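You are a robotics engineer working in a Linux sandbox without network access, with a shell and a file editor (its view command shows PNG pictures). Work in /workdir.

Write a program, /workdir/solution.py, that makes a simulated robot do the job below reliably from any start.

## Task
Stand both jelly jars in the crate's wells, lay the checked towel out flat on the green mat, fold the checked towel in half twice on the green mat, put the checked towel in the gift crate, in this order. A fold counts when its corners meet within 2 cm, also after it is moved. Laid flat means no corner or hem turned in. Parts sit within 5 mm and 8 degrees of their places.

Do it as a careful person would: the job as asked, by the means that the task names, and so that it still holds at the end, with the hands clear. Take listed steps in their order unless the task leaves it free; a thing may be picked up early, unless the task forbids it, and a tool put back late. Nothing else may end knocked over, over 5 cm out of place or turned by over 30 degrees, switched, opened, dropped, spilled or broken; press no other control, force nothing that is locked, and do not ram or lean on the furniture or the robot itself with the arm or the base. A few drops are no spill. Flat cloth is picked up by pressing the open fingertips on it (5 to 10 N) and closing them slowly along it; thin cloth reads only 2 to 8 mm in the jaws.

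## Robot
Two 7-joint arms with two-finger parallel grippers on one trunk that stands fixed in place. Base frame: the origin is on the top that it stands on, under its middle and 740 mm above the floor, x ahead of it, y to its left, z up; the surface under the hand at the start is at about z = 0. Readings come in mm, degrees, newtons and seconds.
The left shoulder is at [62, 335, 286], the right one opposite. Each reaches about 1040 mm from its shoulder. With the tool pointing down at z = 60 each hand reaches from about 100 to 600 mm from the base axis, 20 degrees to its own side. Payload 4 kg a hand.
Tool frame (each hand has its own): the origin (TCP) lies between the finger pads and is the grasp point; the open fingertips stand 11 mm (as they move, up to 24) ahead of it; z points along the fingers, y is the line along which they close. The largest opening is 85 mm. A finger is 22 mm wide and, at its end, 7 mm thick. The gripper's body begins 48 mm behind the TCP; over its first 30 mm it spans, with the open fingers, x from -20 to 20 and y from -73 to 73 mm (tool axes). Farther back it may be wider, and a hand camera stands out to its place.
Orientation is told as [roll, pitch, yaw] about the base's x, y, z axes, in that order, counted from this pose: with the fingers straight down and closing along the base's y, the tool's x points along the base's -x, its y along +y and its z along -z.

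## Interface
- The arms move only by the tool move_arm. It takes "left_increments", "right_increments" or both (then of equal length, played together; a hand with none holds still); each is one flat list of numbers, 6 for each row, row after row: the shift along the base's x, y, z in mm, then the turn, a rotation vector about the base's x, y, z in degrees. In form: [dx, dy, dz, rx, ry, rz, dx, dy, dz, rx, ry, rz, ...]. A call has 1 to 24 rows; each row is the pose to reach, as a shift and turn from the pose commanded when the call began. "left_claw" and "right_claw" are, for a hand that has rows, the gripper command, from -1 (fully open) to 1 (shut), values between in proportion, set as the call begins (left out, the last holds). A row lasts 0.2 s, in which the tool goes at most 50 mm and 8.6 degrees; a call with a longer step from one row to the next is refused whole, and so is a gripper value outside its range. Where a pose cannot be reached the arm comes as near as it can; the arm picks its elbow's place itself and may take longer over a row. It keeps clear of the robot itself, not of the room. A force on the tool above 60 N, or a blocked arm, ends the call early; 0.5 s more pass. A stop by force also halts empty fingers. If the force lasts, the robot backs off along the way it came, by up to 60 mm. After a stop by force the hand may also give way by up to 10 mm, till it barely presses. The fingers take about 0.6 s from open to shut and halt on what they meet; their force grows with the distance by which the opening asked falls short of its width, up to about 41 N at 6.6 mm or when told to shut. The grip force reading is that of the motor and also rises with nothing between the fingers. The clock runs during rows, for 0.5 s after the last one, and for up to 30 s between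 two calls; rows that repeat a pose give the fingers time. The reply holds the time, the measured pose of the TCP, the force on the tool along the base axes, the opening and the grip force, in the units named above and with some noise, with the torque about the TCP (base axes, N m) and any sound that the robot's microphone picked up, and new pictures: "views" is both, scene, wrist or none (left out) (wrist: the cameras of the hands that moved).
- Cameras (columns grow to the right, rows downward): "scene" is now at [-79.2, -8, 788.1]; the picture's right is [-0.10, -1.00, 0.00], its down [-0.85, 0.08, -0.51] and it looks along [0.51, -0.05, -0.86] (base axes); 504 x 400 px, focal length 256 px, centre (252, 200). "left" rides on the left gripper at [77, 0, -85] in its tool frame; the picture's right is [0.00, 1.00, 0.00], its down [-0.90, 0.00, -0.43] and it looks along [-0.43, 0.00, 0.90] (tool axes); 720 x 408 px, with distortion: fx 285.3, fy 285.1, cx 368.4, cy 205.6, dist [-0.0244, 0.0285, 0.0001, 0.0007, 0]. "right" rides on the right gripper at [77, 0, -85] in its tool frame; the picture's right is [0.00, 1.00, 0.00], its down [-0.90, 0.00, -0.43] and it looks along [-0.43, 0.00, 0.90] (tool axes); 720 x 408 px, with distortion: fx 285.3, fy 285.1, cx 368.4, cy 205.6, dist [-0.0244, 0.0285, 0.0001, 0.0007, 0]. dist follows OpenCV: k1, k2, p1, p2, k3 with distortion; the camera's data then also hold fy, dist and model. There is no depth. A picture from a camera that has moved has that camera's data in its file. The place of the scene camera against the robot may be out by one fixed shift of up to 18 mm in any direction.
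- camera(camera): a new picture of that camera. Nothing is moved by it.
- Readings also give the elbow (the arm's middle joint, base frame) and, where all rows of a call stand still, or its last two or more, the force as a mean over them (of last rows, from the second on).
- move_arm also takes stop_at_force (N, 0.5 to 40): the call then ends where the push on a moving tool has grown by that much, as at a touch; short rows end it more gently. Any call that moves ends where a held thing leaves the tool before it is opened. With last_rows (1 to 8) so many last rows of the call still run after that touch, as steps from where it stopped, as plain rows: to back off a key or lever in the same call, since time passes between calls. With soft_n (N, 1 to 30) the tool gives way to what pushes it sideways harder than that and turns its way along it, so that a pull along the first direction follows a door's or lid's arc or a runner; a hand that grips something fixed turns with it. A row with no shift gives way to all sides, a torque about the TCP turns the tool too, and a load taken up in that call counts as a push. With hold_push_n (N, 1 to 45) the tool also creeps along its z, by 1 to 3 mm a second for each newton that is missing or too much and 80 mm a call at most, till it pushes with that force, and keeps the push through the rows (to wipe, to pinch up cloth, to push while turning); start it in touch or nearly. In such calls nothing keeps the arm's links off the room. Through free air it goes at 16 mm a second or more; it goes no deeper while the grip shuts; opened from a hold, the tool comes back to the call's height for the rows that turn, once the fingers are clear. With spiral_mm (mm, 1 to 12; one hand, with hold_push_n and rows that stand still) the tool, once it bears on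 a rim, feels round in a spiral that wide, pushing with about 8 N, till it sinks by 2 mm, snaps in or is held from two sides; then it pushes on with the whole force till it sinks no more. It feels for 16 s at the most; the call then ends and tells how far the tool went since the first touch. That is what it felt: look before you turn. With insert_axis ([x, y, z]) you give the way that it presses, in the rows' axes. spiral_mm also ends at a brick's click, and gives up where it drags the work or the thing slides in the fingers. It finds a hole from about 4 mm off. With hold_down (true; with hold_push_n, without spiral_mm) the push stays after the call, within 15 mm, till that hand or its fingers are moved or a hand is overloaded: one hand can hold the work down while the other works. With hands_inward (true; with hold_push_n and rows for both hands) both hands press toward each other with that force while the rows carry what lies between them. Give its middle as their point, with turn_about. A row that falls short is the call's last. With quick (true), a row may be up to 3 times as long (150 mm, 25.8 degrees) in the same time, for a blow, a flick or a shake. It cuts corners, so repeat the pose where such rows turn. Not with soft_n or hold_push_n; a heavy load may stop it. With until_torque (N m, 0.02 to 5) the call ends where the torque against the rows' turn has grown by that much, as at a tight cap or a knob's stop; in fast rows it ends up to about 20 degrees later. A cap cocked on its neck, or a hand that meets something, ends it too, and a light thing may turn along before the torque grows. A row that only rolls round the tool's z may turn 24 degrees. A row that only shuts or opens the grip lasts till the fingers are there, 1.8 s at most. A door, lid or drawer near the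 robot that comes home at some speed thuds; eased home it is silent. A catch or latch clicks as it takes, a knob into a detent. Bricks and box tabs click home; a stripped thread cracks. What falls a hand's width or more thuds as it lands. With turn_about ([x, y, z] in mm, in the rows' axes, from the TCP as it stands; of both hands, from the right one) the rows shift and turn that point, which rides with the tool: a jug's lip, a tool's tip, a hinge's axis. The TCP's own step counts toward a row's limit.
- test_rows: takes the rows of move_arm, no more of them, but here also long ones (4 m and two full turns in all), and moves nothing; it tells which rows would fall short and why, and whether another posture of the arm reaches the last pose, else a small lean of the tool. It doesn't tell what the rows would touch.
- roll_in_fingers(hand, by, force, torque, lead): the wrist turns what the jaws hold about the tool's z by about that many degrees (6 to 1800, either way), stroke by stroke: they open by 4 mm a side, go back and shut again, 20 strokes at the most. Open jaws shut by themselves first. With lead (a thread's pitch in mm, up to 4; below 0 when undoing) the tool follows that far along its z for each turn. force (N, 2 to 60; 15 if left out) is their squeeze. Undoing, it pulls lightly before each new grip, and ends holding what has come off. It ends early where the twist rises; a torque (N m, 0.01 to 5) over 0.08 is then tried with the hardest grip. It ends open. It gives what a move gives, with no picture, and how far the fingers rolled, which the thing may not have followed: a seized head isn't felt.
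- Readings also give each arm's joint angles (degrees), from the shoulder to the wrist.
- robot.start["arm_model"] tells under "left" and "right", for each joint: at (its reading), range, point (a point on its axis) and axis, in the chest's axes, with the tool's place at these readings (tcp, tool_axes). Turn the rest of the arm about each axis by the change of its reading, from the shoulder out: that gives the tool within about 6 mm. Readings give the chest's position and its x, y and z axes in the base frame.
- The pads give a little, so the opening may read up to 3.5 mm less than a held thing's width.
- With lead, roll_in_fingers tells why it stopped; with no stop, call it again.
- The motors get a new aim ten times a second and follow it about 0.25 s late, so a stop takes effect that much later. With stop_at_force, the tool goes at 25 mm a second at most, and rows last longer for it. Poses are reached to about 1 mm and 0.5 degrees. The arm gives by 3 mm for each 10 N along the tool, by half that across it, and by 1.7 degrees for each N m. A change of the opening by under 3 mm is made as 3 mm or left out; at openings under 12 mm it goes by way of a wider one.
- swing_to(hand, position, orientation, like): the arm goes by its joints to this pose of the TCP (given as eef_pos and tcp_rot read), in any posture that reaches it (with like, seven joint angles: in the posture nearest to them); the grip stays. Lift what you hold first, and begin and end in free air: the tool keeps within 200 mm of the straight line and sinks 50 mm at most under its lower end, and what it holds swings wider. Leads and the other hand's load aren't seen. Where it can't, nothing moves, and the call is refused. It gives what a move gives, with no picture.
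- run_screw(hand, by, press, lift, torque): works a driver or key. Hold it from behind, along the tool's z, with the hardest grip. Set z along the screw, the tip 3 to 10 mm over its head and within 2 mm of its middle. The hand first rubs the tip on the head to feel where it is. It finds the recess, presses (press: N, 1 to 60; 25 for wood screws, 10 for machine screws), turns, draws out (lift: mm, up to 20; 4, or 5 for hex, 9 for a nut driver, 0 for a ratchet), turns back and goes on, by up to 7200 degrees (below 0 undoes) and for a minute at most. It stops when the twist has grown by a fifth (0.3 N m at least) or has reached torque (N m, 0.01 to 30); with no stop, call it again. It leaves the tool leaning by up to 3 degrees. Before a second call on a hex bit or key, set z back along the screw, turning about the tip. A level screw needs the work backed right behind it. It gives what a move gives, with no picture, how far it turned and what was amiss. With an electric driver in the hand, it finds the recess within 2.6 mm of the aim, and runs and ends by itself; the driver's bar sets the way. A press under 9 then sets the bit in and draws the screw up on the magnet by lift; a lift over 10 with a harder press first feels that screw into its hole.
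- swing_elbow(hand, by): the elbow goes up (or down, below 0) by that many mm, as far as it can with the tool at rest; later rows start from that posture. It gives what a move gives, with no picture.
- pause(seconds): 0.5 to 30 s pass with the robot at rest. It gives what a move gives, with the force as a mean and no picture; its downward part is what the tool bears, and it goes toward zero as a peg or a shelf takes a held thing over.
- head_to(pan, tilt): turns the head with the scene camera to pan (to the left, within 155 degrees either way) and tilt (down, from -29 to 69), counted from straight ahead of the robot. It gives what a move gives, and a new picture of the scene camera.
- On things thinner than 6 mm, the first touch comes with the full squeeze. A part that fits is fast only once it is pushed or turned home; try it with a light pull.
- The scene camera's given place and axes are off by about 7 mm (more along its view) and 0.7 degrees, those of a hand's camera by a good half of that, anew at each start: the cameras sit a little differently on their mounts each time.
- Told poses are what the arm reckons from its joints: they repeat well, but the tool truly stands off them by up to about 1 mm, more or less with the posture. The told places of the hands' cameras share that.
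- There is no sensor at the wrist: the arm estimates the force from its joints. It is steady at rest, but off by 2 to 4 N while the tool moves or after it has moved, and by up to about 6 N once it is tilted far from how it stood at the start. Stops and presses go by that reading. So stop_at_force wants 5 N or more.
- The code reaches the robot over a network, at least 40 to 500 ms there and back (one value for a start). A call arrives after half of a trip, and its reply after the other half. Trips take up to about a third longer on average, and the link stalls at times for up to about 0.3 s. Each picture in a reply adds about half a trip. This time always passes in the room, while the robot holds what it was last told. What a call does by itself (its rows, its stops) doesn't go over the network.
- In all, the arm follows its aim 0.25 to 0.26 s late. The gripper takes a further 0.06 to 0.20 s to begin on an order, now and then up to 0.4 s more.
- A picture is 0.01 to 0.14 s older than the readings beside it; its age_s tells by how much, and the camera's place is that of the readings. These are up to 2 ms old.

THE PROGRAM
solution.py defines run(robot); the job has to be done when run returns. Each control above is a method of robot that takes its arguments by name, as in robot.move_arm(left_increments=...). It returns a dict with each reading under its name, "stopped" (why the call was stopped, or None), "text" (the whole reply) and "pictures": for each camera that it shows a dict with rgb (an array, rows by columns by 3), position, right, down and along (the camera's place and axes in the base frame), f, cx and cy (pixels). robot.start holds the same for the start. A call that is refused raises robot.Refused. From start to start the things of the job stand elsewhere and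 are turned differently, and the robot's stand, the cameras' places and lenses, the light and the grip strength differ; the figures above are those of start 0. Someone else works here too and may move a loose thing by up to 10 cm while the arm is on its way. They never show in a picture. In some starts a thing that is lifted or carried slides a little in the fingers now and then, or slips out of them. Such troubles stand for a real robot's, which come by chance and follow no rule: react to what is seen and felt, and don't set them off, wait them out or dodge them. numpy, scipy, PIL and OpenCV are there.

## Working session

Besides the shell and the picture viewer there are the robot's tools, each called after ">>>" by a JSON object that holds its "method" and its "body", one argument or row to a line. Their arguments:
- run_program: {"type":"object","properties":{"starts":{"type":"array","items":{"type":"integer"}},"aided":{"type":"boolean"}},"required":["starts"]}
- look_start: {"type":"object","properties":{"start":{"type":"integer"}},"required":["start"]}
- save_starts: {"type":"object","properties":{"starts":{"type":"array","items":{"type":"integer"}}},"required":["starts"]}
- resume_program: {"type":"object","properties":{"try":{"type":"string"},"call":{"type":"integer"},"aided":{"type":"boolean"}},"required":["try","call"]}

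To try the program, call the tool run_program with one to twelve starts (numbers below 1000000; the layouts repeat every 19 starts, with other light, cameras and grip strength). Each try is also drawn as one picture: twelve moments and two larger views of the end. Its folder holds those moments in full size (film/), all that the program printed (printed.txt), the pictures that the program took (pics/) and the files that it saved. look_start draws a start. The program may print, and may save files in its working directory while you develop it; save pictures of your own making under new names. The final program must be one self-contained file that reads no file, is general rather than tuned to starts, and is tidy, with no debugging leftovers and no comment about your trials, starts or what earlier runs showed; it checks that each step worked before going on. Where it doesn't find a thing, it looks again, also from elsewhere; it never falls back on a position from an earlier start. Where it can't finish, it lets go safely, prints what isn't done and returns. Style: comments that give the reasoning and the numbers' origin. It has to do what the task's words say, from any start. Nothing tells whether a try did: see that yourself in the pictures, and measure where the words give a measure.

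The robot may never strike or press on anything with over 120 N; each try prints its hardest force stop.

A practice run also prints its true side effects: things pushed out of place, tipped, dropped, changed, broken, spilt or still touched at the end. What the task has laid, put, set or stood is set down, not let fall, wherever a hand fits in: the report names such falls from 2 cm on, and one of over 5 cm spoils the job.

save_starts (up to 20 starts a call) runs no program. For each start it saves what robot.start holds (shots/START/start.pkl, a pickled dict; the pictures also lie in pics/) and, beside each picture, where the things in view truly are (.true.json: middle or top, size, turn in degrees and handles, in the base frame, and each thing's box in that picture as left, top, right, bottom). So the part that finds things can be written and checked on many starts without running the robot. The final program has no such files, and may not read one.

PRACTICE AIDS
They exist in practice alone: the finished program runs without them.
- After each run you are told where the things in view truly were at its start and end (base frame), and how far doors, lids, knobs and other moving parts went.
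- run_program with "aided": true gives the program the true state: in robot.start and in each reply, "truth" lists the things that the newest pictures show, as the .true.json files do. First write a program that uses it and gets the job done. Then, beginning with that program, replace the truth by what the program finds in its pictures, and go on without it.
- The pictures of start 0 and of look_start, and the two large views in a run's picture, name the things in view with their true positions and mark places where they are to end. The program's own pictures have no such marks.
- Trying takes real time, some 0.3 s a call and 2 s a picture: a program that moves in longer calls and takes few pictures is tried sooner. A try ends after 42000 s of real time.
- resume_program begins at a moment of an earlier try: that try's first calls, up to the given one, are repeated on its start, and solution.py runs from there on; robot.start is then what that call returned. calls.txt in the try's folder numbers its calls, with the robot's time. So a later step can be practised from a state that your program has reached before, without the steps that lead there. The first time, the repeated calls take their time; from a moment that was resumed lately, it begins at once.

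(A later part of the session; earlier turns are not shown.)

```bash
cd /workdir; ls; wc -l src/*.py dev/*.py; ls runs
```

```text
__pycache__
dev
pics
runs
shots
solution.py
src
start0
view
    51 src/00_head.py
   246 src/10_view.py
     2 src/15_kinds.py
   190 src/20_towel.py
   158 src/30_arms.py
   120 src/40_bench.py
   151 src/50_jars.py
   396 src/60_cloth.py
    27 src/70_run.py
    12 dev/cl.py
    17 dev/draw.py
    14 dev/e1.py
    26 dev/e2.py
    28 dev/e3.py
    69 dev/e4.py
    71 dev/hook.py
    31 dev/kin.py
     9 dev/lg.py
    11 dev/m4.py
    30 dev/mock.py
    60 dev/mock2.py
    11 dev/mont.py
    16 dev/ov.py
    24 dev/ov2.py
    10 dev/s6.py
     5 dev/s7.py
    18 dev/s8.py
    19 dev/s9.py
   417 dev/s_tmp.py
    23 dev/tcal.py
    22 dev/tcal2.py
    12 dev/tedge.py
    16 dev/tlid.py
    10 dev/tm.py
    13 dev/ttow.py
    12 dev/vl.py
   114 dev/x10.py
    57 dev/x11.py
   123 dev/x8.py
   104 dev/x9.py
    64 dev/xlib.py
    87 dev/ylib.py
  2896 total
002_start0
003_start0
003_start7
004_start1
004_start14
004_start16
004_start2
004_start6
004_start8
005_start0
005_start1
005_start10
005_start11
005_start14
005_start15
005_start3
005_start4
005_start5
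005_start6
005_start7
005_start9
006_start0
006_start1
006_start10
006_start11
006_start14
006_start15
006_start3
006_start4
006_start5
006_start6
006_start7
006_start9
007_start5
008_start5
009_start5
010_start5
011_start5
012_start5
013_start5
014_start5
015_start5
016_start5
017_start5
018_start0
019_start5
020_start5
021_start5
022_start5
```

```bash
cd /workdir; cat src/00_head.py src/10_view.py src/15_kinds.py src/20_towel.py
```

```text
"""Stand two jars in the crate's wells, spread the towel on the mat, fold it twice
and lay it in the crate. Lengths are in mm, angles in degrees, all in the base frame."""

import itertools

import cv2
import numpy as np
from scipy import ndimage
from scipy.optimize import least_squares
from scipy.spatial.transform import Rotation


class Box:
    """A kind of rectangular thing: its size, and the mix in which it stands out
    from the grey table by at least twice `contrast`."""

    def __init__(self, size, height, mix, contrast):
        self.size, self.height, self.mix, self.contrast = np.array(size), height, mix, contrast


WORK_AREA = ((0, -750), (800, 600))
FINGER_SHADOWS = [np.array([
    (232, 242), (278, 242), (278, 305), (232, 400), (505, 400), (452, 305), (452, 242), (498, 242),
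    (545, 305), (600, 322), (720, 385), (720, 408), (0, 408), (0, 385), (130, 322), (185, 305)])]
LABEL_RADIUS, LID_RADIUS = 21.0, 25.5

PERIOD = 36.0

HEM_PHASE = 13.7
TOWEL_LONG, TOWEL_SHORT = 436.0, 297.0

HANDS = ("left", "right")
SIDE = {"left": 1, "right": -1}
FINGERS_DOWN = np.diag([-1.0, 1, -1])
FINGER = 23.0
WRIST = 310.0
CAMERA = np.array([77.0, 0, -85])
CAMERA_TILT = 25.5
NEAREST, FARTHEST = 272.0, 700.0
OPEN = 85.0
TRAVEL = 140.0

JAR_RADIUS, JAR_HEIGHT, JAR_GRASP = 28.0, 82.0, 41.0
CRATE_FLOOR = 5.0
WELLS = np.array([(136.5, -67), (136.5, 67)])
BAY_MIDDLE, BAY_SIZE = np.array([-34.0, 0]), np.array([267.0, 196])


class Setback(Exception):
    """A step did not come off; the message says what was seen or felt."""

# ---------------------------------------------------------------- pictures

def unit(v):
    v = np.asarray(v, float)
    return v / (np.linalg.norm(v, axis=-1, keepdims=True) + 1e-12)


def heading(degrees):
    return np.array([np.cos(np.radians(degrees)), np.sin(np.radians(degrees))])


def bearing(v):
    return np.degrees(np.arctan2(v[1], v[0]))


def left_of(v):
    return np.asarray(v)[..., ::-1] * [-1, 1]


def dist(a, b):
    return np.linalg.norm(np.subtract(a, b), axis=-1)


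def at_height(xy, z):
    xy = np.asarray(xy, float)
    return np.concatenate([xy, np.broadcast_to(z, xy.shape[:-1])[..., None]], -1)


def placed(pose, local):
    """Table points from points in the frame of a thing at pose (x, y, turn)."""
    along = heading(pose[2])
    return pose[:2] + np.asarray(local, float) @ [along, left_of(along)]


def local_to(pose, xy):
    along = heading(pose[2])
    return (np.asarray(xy, float) - pose[:2]) @ np.array([along, left_of(along)]).T


def wrapped(degrees, middle=0):
    return (degrees - middle + 180) % 360 - 180 + middle


def disc(radius):
    return cv2.getStructuringElement(cv2.MORPH_ELLIPSE, (2 * int(radius) + 1,) * 2)


def blur(image, sigma):
    return cv2.GaussianBlur(np.asarray(image, np.float32), (0, 0), sigma)


class View:
    """A picture and its camera. Colours are compared as logarithms of channel
    ratios, which shadows and exposure leave alone."""

    def __init__(self, picture, camera, mount=np.zeros(6)):
        self.camera = camera
        self.told_place = np.array(picture["position"], float)
        self.told_axes = np.array([picture[k] for k in ("right", "down", "along")], float)
        self.focal = np.array([picture["f"], picture.get("fy", picture["f"])])
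        self.centre = np.array([picture["cx"], picture["cy"]])
        self.lens = list(picture.get("dist", [0.0] * 5))
        self.rgb = np.asarray(picture["rgb"], np.float32)
        self.clear = np.ones(self.rgb.shape[:2], np.float32)
        if camera != "scene":
            for finger in FINGER_SHADOWS:
                cv2.fillPoly(self.clear, [finger], 0.0)
        self.set_mount(mount)

    def set_mount(self, mount):
        """Correct the told pose by a shift (mm) and turn (degrees) in camera axes."""
        self.place = self.told_place + mount[:3] @ self.told_axes
        self.axes = Rotation.from_rotvec(mount[3:], degrees=True).as_matrix() @ self.told_axes

    def pixels(self, points):
        ray = (points - self.place) @ self.axes.T
        x, y = np.moveaxis(ray[..., :2] / np.maximum(ray[..., 2:], 1.0), -1, 0)
        k1, k2, p1, p2, k3 = self.lens
        r = np.minimum(x * x + y * y, 4.0)
        radial = 1 + r * (k1 + r * (k2 + r * k3))
        return self.centre + self.focal * np.stack(
            [x * radial + 2 * p1 * x * y + p2 * (r + 2 * x * x),
             y * radial + 2 * p2 * x * y + p1 * (r + 2 * y * y)], -1)

    def sample(self, points):
        """The colours at a 2-D array of base points, and which of them are in sight."""
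        uv = self.pixels(points).astype(np.float32)
        rgb = cv2.remap(self.rgb, uv, None, cv2.INTER_LINEAR, borderMode=cv2.BORDER_REPLICATE)
        return rgb, cv2.remap(self.clear, uv, None, cv2.INTER_LINEAR) > 0.99


def log_ratio(rgb, over, under):
    # The offset keeps the grain of dark pixels from looking like colour.
    return np.log((rgb[..., over] + 6) / (rgb[..., under] + 6))


def share(rgb, mix):
    """A mix of the channels relative to the brightness."""
    return rgb @ np.float32(mix) / (rgb.mean(-1) + 6)


class Plan:
    """A view redrawn as seen from straight above on the plane at height z;
    columns run along x and rows along y."""

    def __init__(self, view, low, high, z, step):
        self.low, self.step = np.array(low, float), step
        xs, ys = (np.arange(a, b, step) for a, b in zip(low, high))
        self.xy = np.stack(np.meshgrid(xs, ys), -1)
        self.rgb, self.seen = view.sample(at_height(self.xy, z))

    def read(self, image, xy):
        index = (np.asarray(xy) - self.low) / self.step
        flat = ndimage.map_coordinates(np.asarray(image, np.float32),
                                       index.reshape(-1, 2).T[::-1], order=1)
        return flat.reshape(index.shape[:-1])

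    def inside(self, pose, size):
        return (np.abs(local_to(pose, self.xy)) < np.asarray(size) / 2).all(-1)


# ---------------------------------------------------------------- mat, crate and jars

def find_box(view, kind):
    """The rough pose of the mat or the crate: a patch of its size and colour
    with another colour all round it. None if there is none in the picture."""
    plan = Plan(view, *WORK_AREA, kind.height / 2, 5.0)
    tone = share(plan.rgb, kind.mix)
    vote = np.where(plan.seen, np.clip(tone / kind.contrast - 1, -1, 1), 0)
    reach = np.arange(-70, 71) * plan.step
    grid = np.stack(np.meshgrid(reach, reach), -1)
    best, pose = 0.8, None
    for turn in range(-45, 46, 5):
        out = np.abs(grid @ np.array([heading(turn), left_of(heading(turn))]).T) - kind.size / 2
        patch, border = out.max(-1) < 0, np.abs(out.max(-1) - 20) < 12
        score = cv2.filter2D(vote, -1, patch / patch.sum() - border / border.sum(),
                             borderType=cv2.BORDER_CONSTANT)
        if score.max() > best:
            best, pose = score.max(), np.r_[plan.xy.reshape(-1, 2)[score.argmax()], turn]
    return pose


def box_outline(kind):
    """Points along a box's upper outer edge in its own frame, and their outward normals."""
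    points, normals = [], []
    for normal in np.array([[1.0, 0], [0, 1], [-1, 0], [0, -1]]):
        half = np.abs(left_of(normal)) @ kind.size / 2 - 12
        run = np.arange(-half, half, 8.0)[:, None]
        points += list(normal * kind.size / 2 + run * left_of(normal))
        normals += [normal] * len(run)
    return np.array(points), np.array(normals)


def find_steps(view, mix, points, outward, z, reach, least):
    """How far along `outward` from each point a mix of the channels drops most
    steeply, and whether it drops there by the share `least` of the brightness."""
    offsets = np.arange(-reach - 4, reach + 4.1, 0.5)
    rgb, seen = view.sample(at_height(points[:, None] + offsets[:, None] * outward[:, None], z))
    level = ndimage.gaussian_filter1d(rgb @ np.float32(mix), 2, axis=1)
    drop = level[:, :-10] - level[:, 10:]
    # The centre of the slope, unlike its peak, stays put in a grainy picture.
    slope = np.maximum(-np.gradient(level, axis=1), 0) ** 2
    slope *= np.abs(np.arange(len(offsets)) - 5 - drop.argmax(1)[:, None]) <= 6
    good = seen.all(1) & (drop.max(1) > least * rgb.mean((1, 2)))
    return slope @ offsets / (slope.sum(1) + 1e-9), good


def fit_boxes(views, boxes, mounts=None):
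    """Refine the poses in `boxes` (kind: pose) on their outlines in the views and,
    if `mounts` is given, the hand cameras' mounting errors with them: seen from
    opposite sides, a mounting error shifts an outline in opposite directions.
    Returns for each box how many points fit to a pixel, in the direction that has fewer."""
    kinds, cameras = list(boxes), list(mounts or {})

    def unpack(x):
        for i, kind in enumerate(kinds):
            boxes[kind] = x[3 * i:3 * i + 3].copy()
        for camera, mount in zip(cameras, x[3 * len(kinds):].reshape(-1, 6)):
            mounts[camera] = mount.copy()
        for view in views:
            if view.camera in cameras:
                view.set_mount(mounts[view.camera])

    def misfits(x):
        unpack(x)
        return [((view.pixels(at_height(placed(boxes[kind], local), z)) - found) * across).sum(-1)
                for view, kind, local, z, found, across in edges]

    def residuals(x):
        # The cameras are told to within about 4 mm and 0.4 degrees.
        prior = x[3 * len(kinds):].reshape(-1, 6) / [3, 3, 5, 0.4, 0.4, 0.4]
        misfit = np.concatenate(misfits(x))
        return np.r_[misfit / (1 + (misfit / slack) ** 2) ** 0.35, prior.ravel()]

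    x = np.concatenate([boxes[k] for k in kinds] + [mounts[c] for c in cameras])
    for reach, slack in ((22, 4.0), (8, 1.0), (4, 0.5)):
        edges = []
        for view, kind in itertools.product(views, kinds):
            (local, normals), z = box_outline(kind), kind.height
            points = placed(boxes[kind], local)
            outward = placed(boxes[kind], normals) - boxes[kind][:2]
            shift, good = find_steps(view, kind.mix, points, outward, z, reach, kind.contrast)
            found = points + shift[:, None] * outward
            uv = view.pixels(at_height(found, z))
            across = left_of(unit(view.pixels(at_height(found + left_of(outward), z)) - uv))
            edges.append((view, kind, local[good], z, uv[good], across[good]))
        if sum(len(edge[2]) for edge in edges) < 20:
            return dict.fromkeys(kinds, 0)
        x = least_squares(residuals, x, x_scale="jac", max_nfev=15).x
    fitting = {kind: np.zeros(2) for kind in kinds}
    for (_, kind, local, *_), misfit in zip(edges, misfits(x)):
        fitting[kind] += (np.abs(local[np.abs(misfit) < 1]) == kind.size / 2).sum(0)
    return {kind: counts.min() for kind, counts in fitting.items()}


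def find_lids(view, low, high, z):
    """The centres of the jar lids at height z: a white label in a gold ring. Glare
    can bleach part of the ring, and there the white ends at the lid's edge instead."""
    plan = Plan(view, low, high, z, 2.0)
    yellow = share(plan.rgb, (0.5, 0.5, -1))
    x, y = np.meshgrid(*[np.arange(-15, 16) * plan.step] * 2)
    radius, sector = np.hypot(x, y), (np.arctan2(y, x) / np.pi * 4) // 1 % 8
    gold = []
    for k in range(8):
        ring = (sector == k) & (radius > LABEL_RADIUS) & (radius < LID_RADIUS)
        label = (sector == k) & (np.abs(radius - LABEL_RADIUS + 6) < 3)
        gold.append(cv2.filter2D(yellow, -1, ring / ring.sum() - label / label.sum()))
    gold = np.sort(gold, 0)
    score = np.minimum(gold, 0.4).mean(0) * (gold[0] > -0.1)
    score *= cv2.erode(plan.seen.astype(np.uint8), disc(13))
    spokes = heading(np.arange(0, 360, 7.5)).T
    nudges = np.stack(np.meshgrid(*[np.arange(-6, 6.1, 0.25)] * 2), -1).reshape(-1, 1, 2)
    lids = []
    for centre in plan.xy[(score > 0.12) & (score == cv2.dilate(score, disc(15)))]:
        for _ in range(2):
            start = centre + (LABEL_RADIUS + 2) * spokes
            shift, good = find_steps(view, (-0.2, 0, 1), start, spokes, z, 5, 0.1)
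            radii = dist(start + shift[:, None] * spokes, centre + nudges)
            off = np.minimum(np.abs(radii - LABEL_RADIUS), np.abs(radii - LID_RADIUS) + 0.2)
            best = (np.minimum(off, 1.5) ** 2 * good).sum(1).argmin()
            centre = centre + nudges[best, 0]
        if (good & (off[best] < 1.2)).mean() > 0.65 and all(dist(centre, c) > 30 for c in lids):
            lids.append(centre)
    return lids


MAT = Box((390.0, 540.0), 2.0, (-0.6, 1, -0.4), 0.1)
CRATE = Box((347.0, 208.0), 40.0, (1, 0, -1), 0.3)
# ---------------------------------------------------------------- the towel

class Towel:
    """The towel's outline in one view, and which stretches of it are hems."""

    STEP = 2.0  # spacing of the outline's points

    def __init__(self, view, centre, z, keep_out=()):
        plan = self.plan = Plan(view, np.subtract(centre, (400, 420)), np.add(centre, (400, 420)),
                                z, 1.25)
        self.dye = blur(log_ratio(plan.rgb, 0, 2), 0.8)
        self.mask = self.segment(keep_out)
        self.area = self.mask.sum() * plan.step ** 2
        if self.area > 0:
            self.trace()

    def segment(self, keep_out):
        """The dark checks show as dots of dye that nothing else on the table has.
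        All three shades are equally bright in the red channel, so the region is
        grown from the dots up to the strongest edge in that channel."""
        plan, px = self.plan, 1 / self.plan.step
        free = plan.seen.copy()
        for pose, size in keep_out:
            free &= ~plan.inside(pose, size)
        yellow = blur(log_ratio(plan.rgb, 1, 2), 2 * px)
        dots = cv2.morphologyEx(yellow, cv2.MORPH_TOPHAT, disc(15 * px)) > 0.25
        dots &= free & (log_ratio(plan.rgb, 0, 1) > 0.2) & (plan.rgb[..., 0] > 60)
        dots = cv2.morphologyEx(dots.astype(np.uint8), cv2.MORPH_OPEN, disc(2 * px))
        groups, count = ndimage.label(ndimage.distance_transform_edt(1 - dots) < 24 * px)
        if dots.sum() < 600 * px * px:
            return np.zeros_like(free)
        sizes = [ndimage.label(dots * (groups == k + 1))[1] for k in range(count)]
        dots = dots * (groups == np.argmax(sizes) + 1)
        away = ndimage.distance_transform_edt(1 - dots) * plan.step
        red = blur(plan.rgb[..., 0], 1)
        bright = red / (blur(red * dots, 20 * px) / (blur(dots, 20 * px) + 1e-6) + 1)
        green = blur(share(plan.rgb, MAT.mix), 1) > MAT.contrast
        grey = (away > 35) & (away < 80) & free & ~green
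        cast = np.percentile(self.dye[grey], 30) if grey.sum() > 500 else 0.0
        warm = (self.dye > cast + 0.3) & (bright > 0.7) & (away < 28) & ~green & free
        cool = (self.dye < cast + 0.08) & (bright < 0.9)
        seeds = np.zeros(free.shape, np.int32)
        seeds[cv2.erode((green | cool | (bright < 0.4)).astype(np.uint8), disc(1)) > 0] = 1
        seeds[(away > 34) | ~free] = 1
        seeds[cv2.erode(warm.astype(np.uint8), disc(2)) > 0] = 2
        grown = cv2.watershed(np.repeat(red.astype(np.uint8)[..., None], 3, -1), seeds) == 2
        grown = cv2.morphologyEx(grown.astype(np.uint8), cv2.MORPH_CLOSE, disc(3))
        parts, count = ndimage.label(cv2.morphologyEx(grown, cv2.MORPH_OPEN, disc(2)))
        if count == 0:
            return np.zeros_like(free)
        return ndimage.binary_fill_holes(parts == np.bincount(parts.ravel())[1:].argmax() + 1)

    def trace(self):
        plan = self.plan
        contour = max(cv2.findContours(self.mask.astype(np.uint8), cv2.RETR_EXTERNAL,
                                       cv2.CHAIN_APPROX_NONE)[0], key=len)
        if cv2.contourArea(contour, True) < 0:
            contour = contour[::-1]
        line = ndimage.gaussian_filter1d(plan.low + contour[:, 0] * plan.step, 1.5, 0, mode="wrap")
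        along = np.r_[0, np.cumsum(dist(line, np.roll(line, -1, 0)))]
        even = np.arange(0, along[-1], self.STEP)
        line = np.stack([np.interp(even, along[:-1], c, period=along[-1]) for c in line.T], -1)
        self.tangent = unit(np.roll(line, -6, 0) - np.roll(line, 6, 0))
        inward = left_of(self.tangent)
        # The mask ends one pixel short of the edge.
        self.line = line - plan.step * inward
        self.cut = plan.read(plan.seen, self.line - 5 * inward) < 0.5

        # Beside a hem the stripes run parallel to the outline, and a dyed stripe
        # begins right at the hem or half a period in. Folds cut the checks anywhere.
        depth = np.arange(3, 3 + PERIOD, 1.5)
        strip = np.minimum(plan.read(self.dye, self.line[:, None] + depth[:, None] * inward[:, None]), 1.6)
        strip -= strip.mean(1, keepdims=True)
        span = int(PERIOD / self.STEP)
        wave = ndimage.uniform_filter1d(strip @ np.exp(-2j * np.pi * depth / PERIOD), span, mode="wrap")
        power = ndimage.uniform_filter1d((strip ** 2).sum(1), span, mode="wrap")
        wave *= np.exp(2j * np.pi * HEM_PHASE / PERIOD) / np.sqrt(power * len(depth) / 2 + 1e-6)
        self.wave = wave
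        self.hem = np.where(self.cut, 0, wave.real - 0.5 * np.sign(wave.real) * np.minimum(
            np.abs(wave.imag), 2 * np.abs(wave.real)))

    def stretch(self, index, start, end):
        """Indices of the outline from `start` to `end` mm past a point (before it if negative)."""
        steps = np.arange(abs(start), abs(end), self.STEP) / self.STEP
        return (index + np.sign(end) * steps).astype(int) % len(self.line)

    def tips(self):
        """The places where the outline turns outward sharply."""
        line = self.line
        back, on = unit(np.roll(line, 12, 0) - line), unit(np.roll(line, -12, 0) - line)
        turn = np.degrees(np.arctan2((left_of(-back) * on).sum(1), (-back * on).sum(1)))
        peaks = (turn > 35) & (turn == ndimage.maximum_filter1d(turn, 35, mode="wrap"))
        found = [self.tip_at(i) for i in np.flatnonzero(peaks) if not self.cut[i]]
        found.sort(key=lambda tip: -tip.quality)
        return [tip for i, tip in enumerate(found)
                if all(dist(tip.point, better.point) > 30 for better in found[:i])]

    def tip_at(self, index):
        """A tip is a corner of the towel where two hems meet at a right angle. The
        hems are also tried further out, past a curled or turned-in end."""
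        point = self.line[index]
        near = self.plan.xy[self.mask]
        tip = Tip(point, unit(near[dist(near, point) < 55].mean(0) - point))
        for start, end, worth in ((10, 64, 1.0), (35, 95, 0.8), (60, 120, 0.6)):
            sides = [self.stretch(index, sign * start, sign * end) for sign in (1, -1)]
            lines = [fit_line(self.line[side]) for side in sides]
            hems = np.array([direction for _, direction in lines])
            hemlike = min(abs(self.hem[side[7:]].mean()) for side in sides)
            if hemlike < 0.55 or left_of(hems[0]) @ hems[1] < np.cos(np.radians(20)):
                continue
            corner = crossing(*lines)
            gap = dist(self.line, corner).min()
            quality = worth * np.clip((40 - gap) / 34, 0, 1)
            if quality > tip.quality:
                tip = Tip(corner, unit(hems.sum(0)), hems, quality, gap)
        return tip

    def hem_between(self, a, b):
        """How much of the straight way from a to b has a hem beside it."""
        along = unit(b - a)
        local = (self.line - a) @ np.array([along, left_of(along)]).T
        beside = (local[:, 0] > 0) & (local[:, 0] < dist(a, b)) & (np.abs(local[:, 1]) < 35)
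        beside &= np.abs(self.tangent @ along) > 0.9
        return abs(self.hem[beside & (np.abs(self.hem) > 0.55)].sum()) * self.STEP

    def quad(self):
        """The corners of the four straight sides that fit the outline best, in the
        order near right, far right, far left, near left."""
        corners = cv2.boxPoints(cv2.minAreaRect(self.line.astype(np.float32))).astype(float)
        middle = corners.mean(0)
        corners = np.array(sorted(corners, key=lambda c: bearing(c - middle)))
        for band in (25, 8):
            lines = []
            for a, b in zip(corners, np.roll(corners, -1, 0)):
                along = unit(b - a)
                local = (self.line - a) @ np.array([along, left_of(along)]).T
                side = (np.abs(local[:, 1]) < band) & (self.tangent @ along > 0.8)
                lines.append(fit_line(self.line[side]) if side.sum() > 10 else (a, along))
            corners = np.array([crossing(lines[i - 1], lines[i]) for i in range(4)])
        return corners

    def depth(self, xy):
        """How far inside the outline a point lies."""
        return cv2.pointPolygonTest(self.line.astype(np.float32), tuple(map(float, xy)), True)


class Tip:
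    """A point of the outline; `quality` runs from 0 for a mere fold to 1 for a
    corner of the towel that lies flat, and `gap` is how much of a corner is missing."""

    def __init__(self, point, inward, hems=(), quality=0.0, gap=0.0):
        self.point, self.inward, self.hems, self.quality, self.gap = point, inward, hems, quality, gap

    def hem_towards(self, other):
        """The hem that runs from this corner to another point, if one does."""
        along = unit(other.point - self.point)
        return next((hem for hem in self.hems if hem @ along > np.cos(np.radians(20))), None)


def fit_line(points):
    """A point on the line through the points and its direction, from first to last."""
    fit = cv2.fitLine(points.astype(np.float32), cv2.DIST_L1, 0, 0.01, 0.01).ravel().astype(float)
    return fit[2:], fit[:2] * (1 if fit[:2] @ (points[-1] - points[0]) >= 0 else -1)


def crossing(first, second):
    (a, u), (b, v) = first, second
    return a + u * ((b - a) @ left_of(v)) / (u @ left_of(v) + 1e-9)


def ranked_pairs(towel):
    """Pairs of tips to hold the towel up by, the most promising first.

    Held by two corners of a hem it hangs flat. Held by one corner and a point
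    on one of its hems, that corner's other hem hangs straight and offers two
    corners next time. Held by any two far points, it trails a corner."""
    pairs = []
    for a, b in itertools.combinations(towel.tips(), 2):
        span = dist(a.point, b.point)
        ends = [p.quality * (p.hem_towards(q) is not None) for p, q in ((a, b), (b, a))]
        if span > TOWEL_LONG + 25:
            ends = [0, 0]
        whole = [abs(span - side) < 35 for side in (TOWEL_LONG, TOWEL_SHORT)]
        score = 0.5 * span + 0.3 * towel.hem_between(a.point, b.point) + 400 * max(ends)
        score += min(ends) * (600 if whole[0] else 500 if whole[1] else 100)
        if span > 170:
            pairs.append((score, a, b))
    return sorted(pairs, key=lambda pair: -pair[0])
```

```bash
cd /workdir; cat src/30_arms.py src/40_bench.py
```

```text
# ---------------------------------------------------------------- moving the arms

def hand_pose(xy, z, yaw, lean=(0, 0)):
    """A pose is the place of the shut fingertips, the hand's yaw, and how far the
    wrist leans from upright towards x and y. The fingers close across the yaw's heading."""
    return np.array([xy[0], xy[1], z, yaw, lean[0], lean[1]], float)


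def shifted(pose, by=(0, 0), z=None):
    return hand_pose(pose[:2] + by, pose[2] if z is None else z, pose[3], pose[4:])


def tool_frame(pose):
    lean = Rotation.from_rotvec([-pose[5], pose[4], 0], degrees=True)
    axes = (lean * Rotation.from_euler("z", pose[3], degrees=True)).as_matrix() @ FINGERS_DOWN
    return pose[:3] - FINGER * axes[:, 2], axes


def camera_pose(xy, z, yaw, pitch):
    """The pose that puts a hand's camera at a place; at CAMERA_TILT it looks straight down."""
    pose = hand_pose((0, 0), 0, yaw, pitch * heading(yaw))
    tcp, axes = tool_frame(pose)
    pose[:3] = np.r_[xy, z] - tcp - axes @ CAMERA
    return pose


def wrist_offset(hand, pose):
    """The way from the shoulder to the wrist, whose length the elbow limits."""
    lean = np.radians(np.hypot(*pose[4:]))
    up = np.r_[np.sin(lean) * unit(pose[4:]), np.cos(lean)]
    return pose[:3] + (FINGER + WRIST) * up - (62, 335 * SIDE[hand], 286)


def in_reach(hand, pose, margin=6):
    span = np.linalg.norm(wrist_offset(hand, pose))
    return NEAREST + margin < span < FARTHEST - margin


def leaned_into_reach(hand, pose):
    pose = pose.copy()
    while not in_reach(hand, pose, 0) and np.hypot(*pose[4:]) < 55:
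        offset = wrist_offset(hand, pose)
        step = unit(offset[:2]) * (0.5 if np.linalg.norm(offset) < 2 * NEAREST else -0.5)
        pose[4:] += step
        if step @ offset[:2] < 0 and np.linalg.norm(offset[:2]) < 50:
            break
    return pose


def level_pose(hand, xy, z, yaw):
    """The most upright pose in reach that keeps both fingertips level, or None.
    Leaning far towards the camera's side would lower the camera onto the table."""
    for lean in sorted(range(-24, 46), key=abs):
        pose = hand_pose(xy, z, yaw, lean * heading(yaw))
        if in_reach(hand, pose):
            return pose
    return None


def subdivided(ways, step, turn):
    """Waypoints (hands by points by 6) with points put in between, in step for all hands."""
    points = [ways[:, 0]]
    for a, b in zip(np.moveaxis(ways[:, :-1], 1, 0), np.moveaxis(ways[:, 1:], 1, 0)):
        angle = np.abs(b[:, 3] - a[:, 3]) + dist(a[:, 4:], b[:, 4:])
        count = int(max(dist(a[:, :3], b[:, :3]).max() / step, angle.max() / turn)) + 1
        points += list(np.linspace(a, b, count + 1)[1:])
    return np.stack(points, 1)


def increments(frames, origin):
    """Rows for the robot. Turns are counted on past half a circle, so that the
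    way from row to row is the short one."""
    rows, last = [], np.zeros(3)
    for tcp, axes in frames:
        turn = Rotation.from_matrix(axes @ origin[1].T).as_rotvec(degrees=True)
        last = min(turn, turn - 360 * unit(turn), key=lambda option: dist(option, last))
        rows += [*(tcp - origin[0]), *last]
    return [float(value) for value in rows]


class Arms:
    """Moves the hands along paths: a dict that gives a list of poses for each hand."""

    def __init__(self, robot):
        self.robot, self.reading = robot, robot.start

    def frame(self, hand):
        turn = Rotation.from_euler("xyz", self.reading[hand + "_tcp_rot"], degrees=True)
        return np.array(self.reading[hand + "_eef_pos"], float), turn.as_matrix() @ FINGERS_DOWN

    def pose(self, hand):
        tcp, axes = self.frame(hand)
        tip, up = tcp + FINGER * axes[:, 2], -axes[:, 2]
        lean = unit(up[:2]) * np.degrees(np.arccos(min(up[2], 1)))
        upright = Rotation.from_rotvec([lean[1], -lean[0], 0], degrees=True).apply(-axes[:, 0])
        return hand_pose(tip, tip[2], wrapped(bearing(upright), 130 * SIDE[hand]), lean)

    def width(self, hand):
        return self.reading[hand + "_grip_width"]

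    def rows(self, paths, step, turn):
        """The poses of each hand row by row, leaned where the arm needs it."""
        count = max(map(len, paths.values())) + 1
        ways = [[self.pose(hand), *path] for hand, path in paths.items()]
        ways = subdivided(np.array([way + way[-1:] * (count - len(way)) for way in ways]), step, turn)
        for hand, way in zip(paths, ways):
            way[1:] = np.reshape([leaned_into_reach(hand, pose) for pose in way[1:]], (-1, 6))
        return dict(zip(paths, subdivided(ways, step, turn)[:, 1:]))

    def can_follow(self, paths):
        step = 120
        while max(map(len, (rows := self.rows(paths, step, step / 2)).values())) > 24:
            step *= 1.3
        try:
            reply = self.robot.test_rows(**{
                hand + "_increments": increments(map(tool_frame, way), self.frame(hand))
                for hand, way in rows.items()})
        except self.robot.Refused:
            return False
        return "fall short" not in reply["text"]

    def move(self, paths, openings=None, step=45, rest=0, views=None, **options):
        """Follow the paths, at most `step` mm a row, then stand for `rest` rows. The
        openings are set at the outset. Returns False where a guarded move is stopped."""
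        rows = self.rows({hand: path or [self.pose(hand)] for hand, path in paths.items()}, step, 8.2)
        frames = {hand: [tool_frame(pose) for pose in [*way, *way[-1:].repeat(rest, 0)]]
                  for hand, way in rows.items()}
        origins = {hand: self.frame(hand) for hand in paths}
        for hand, opening in (openings or {}).items():
            options[hand + "_claw"] = 1 - 2 * opening / OPEN
        count = max(map(len, frames.values()))
        for first in range(0, count, 24):
            for hand, way in frames.items():
                options[hand + "_increments"] = increments(way[first:first + 24], origins[hand])
                origins[hand] = way[first:first + 24][-1]
            if views and first + 24 >= count:
                options["views"] = views
            self.reading = self.robot.move_arm(**options)
            if self.reading["stopped"] and not ("hold_push_n" in options and "left the tool" in self.reading["stopped"]):
                if "stop_at_force" in options:
                    return False
                raise Setback(self.reading["stopped"])
        if "hold_push_n" not in options:
            for hand, way in rows.items():
                # The first move after a press ends a few mm off in height.
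                if (np.abs(self.pose(hand) - way[-1]) > (8, 8, 15, 6, 6, 6)).any():
                    raise Setback(f"the {hand} hand fell short")
        return True

    def over(self, poses):
        """Paths that rise clear of jars and cloth, cross over and come down to the poses."""
        paths = {}
        for hand, pose in poses.items():
            here = self.pose(hand)
            paths[hand] = [shifted(p, z=max(p[2], TRAVEL)) for p in (here, pose)] + [pose]
        return paths


# ---------------------------------------------------------------- looking around

class Bench:
    """What is known of the table: the poses of mat and crate and the cameras' errors."""

    def __init__(self, arms):
        self.arms = arms
        self.mounts = {hand: np.zeros(6) for hand in HANDS}
        self.boxes = {}

    @property
    def mat(self):
        return self.boxes[MAT]

    @property
    def crate(self):
        return self.boxes[CRATE]

    def view(self, camera):
        return View(self.arms.reading["pictures"][camera], camera, self.mounts.get(camera, np.zeros(6)))

    def look(self, poses):
        self.arms.move(self.arms.over(poses), dict.fromkeys(poses, OPEN), rest=1, views="wrist")
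        return {hand: self.view(hand) for hand in poses}

    def parked(self, hand):
        """A pose high over the hand's own side, out of the other one's way and sight."""
        y = self.mat[1] + 130 if MAT in self.boxes else 0
        return hand_pose((420, y + 290 * SIDE[hand]), 260, 90 * SIDE[hand])

    def search(self, hand):
        """Views of a hand's half of the table from ever new places."""
        other, = set(HANDS) - {hand}
        for x, y in ((330, 280), (540, 280), (540, 40), (330, 40), (330, 480), (520, 480)):
            eye = camera_pose((x, y * SIDE[hand]), 430, 90 * SIDE[hand], 10)
            yield self.look({hand: eye, other: self.parked(other)})[hand]

    def find(self, kind, views, hand):
        """Take a box's pose from the first view in which its outline fits, looking on if need be."""
        for view in itertools.chain(views, self.search(hand)):
            if kind in self.boxes and self.refit(kind, self.boxes[kind], view):
                return
            if self.refit(kind, find_box(view, kind), view):
                return
        raise Setback("the mat or the crate is nowhere to be seen")

    def refit(self, kind, guess, view):
        # Outline points are 8 mm apart, so this asks for 10 cm of edge in each direction.
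        fresh = {kind: guess}
        if guess is None or fit_boxes([view], fresh)[kind] < 12:
            return False
        self.boxes.update(fresh)
        return True

    def survey(self):
        """Find mat and crate, then see each from the opposite side to correct the cameras."""
        views = self.look({hand: camera_pose((390, 270 * SIDE[hand]), 470, 0, 22) for hand in HANDS})
        self.find(MAT, [views["right"], views["left"]], "right")
        self.find(CRATE, [views["left"], views["right"]], "left")
        again = self.look({"left": camera_pose(self.crate[:2] + (150, 10), 380, 180, 8),
                           "right": camera_pose(self.mat[:2] + (170, -60), 380, -180, 8)})
        fitting = fit_boxes([*views.values(), *again.values()], self.boxes, self.mounts)
        note("survey", list(fitting.values()), self.mat, self.crate, self.mounts)

    def clear_of_crate(self, pose):
        """Whether fingertips, gripper body and camera stay off the crate and its jars."""
        tcp, axes = tool_frame(pose)
        hull = [(0, y, FINGER) for y in (-30, 30)] + [(0, y, -48) for y in (-73, 73)]
        hull += [(CAMERA[0] + 15, y, CAMERA[2] + 15) for y in (-45, 0, 45)]
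        points = tcp + np.array(hull) @ axes.T
        local = local_to(self.crate, points[:, :2])
        on_crate = (np.abs(local) < CRATE.size / 2 + 18).all(1) & (points[:, 2] < CRATE.height + 12)
        on_jar = (dist(local[:, None], WELLS).min(1) < JAR_RADIUS + 25) & (points[:, 2] < JAR_HEIGHT + 20)
        return not (on_crate | on_jar).any()

    def framing(self, hand, points):
        """The lowest camera pose that shows the points between the picture's top and the fingers."""
        options = []
        for turn, pitch in itertools.product((0, 90, 180), (26, 20, 12, 4, -4)):
            yaw = turn * SIDE[hand]
            local = local_to(np.array([0, 0, yaw]), points)
            low, high = local.min(0), local.max(0)
            top, bottom = np.tan(np.radians(np.array([-34, 6.5]) + CAMERA_TILT - pitch))
            height = max((high - low)[0] / (bottom - top), (high - low)[1] / 2.1, 340)
            place = placed(np.array([0, 0, yaw]), (low[0] - top * height, (low + high)[1] / 2))
            pose = camera_pose(place, height, yaw, pitch)
            cost = height + 0.4 * abs(yaw - self.arms.pose(hand)[3]) + 1.5 * (26 - pitch)
            cramped = wrist_offset(hand, pose)[0] < 80 or not in_reach(hand, pose)
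            options.append((cost + 1000 * cramped, len(options), pose))
        for _, _, pose in sorted(options):
            if self.arms.can_follow(self.arms.over({hand: pose, "left": self.parked("left")})):
                return pose
        raise Setback("no camera can be brought over the towel")

    def towel_in(self, view, centre, z):
        return Towel(view, centre, z, [(self.crate, CRATE.size + 24)])

    def look_at_towel(self, expected, z=3.0):
        """The towel, whole, where the points `expected` say or wherever else it lies."""
        elsewhere = self.search("right")
        for _ in range(8):
            if expected is None:
                view, centre = next(elsewhere, None), self.mat[:2] + (150, 0)
                if view is None:
                    break
            else:
                view = self.look({"right": self.framing("right", expected),
                                  "left": self.parked("left")})["right"]
                centre = np.mean(expected, 0)
            towel = self.towel_in(view, centre, z)
            if towel.area < 0.05 * TOWEL_LONG * TOWEL_SHORT:
                expected = None
            elif towel.cut.any() or expected is None:
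                beyond = towel.line - left_of(towel.tangent) * np.where(towel.cut, 70, 25)[:, None]
                expected = beyond
            else:
                return towel
        raise Setback("the towel is nowhere to be seen whole")
```

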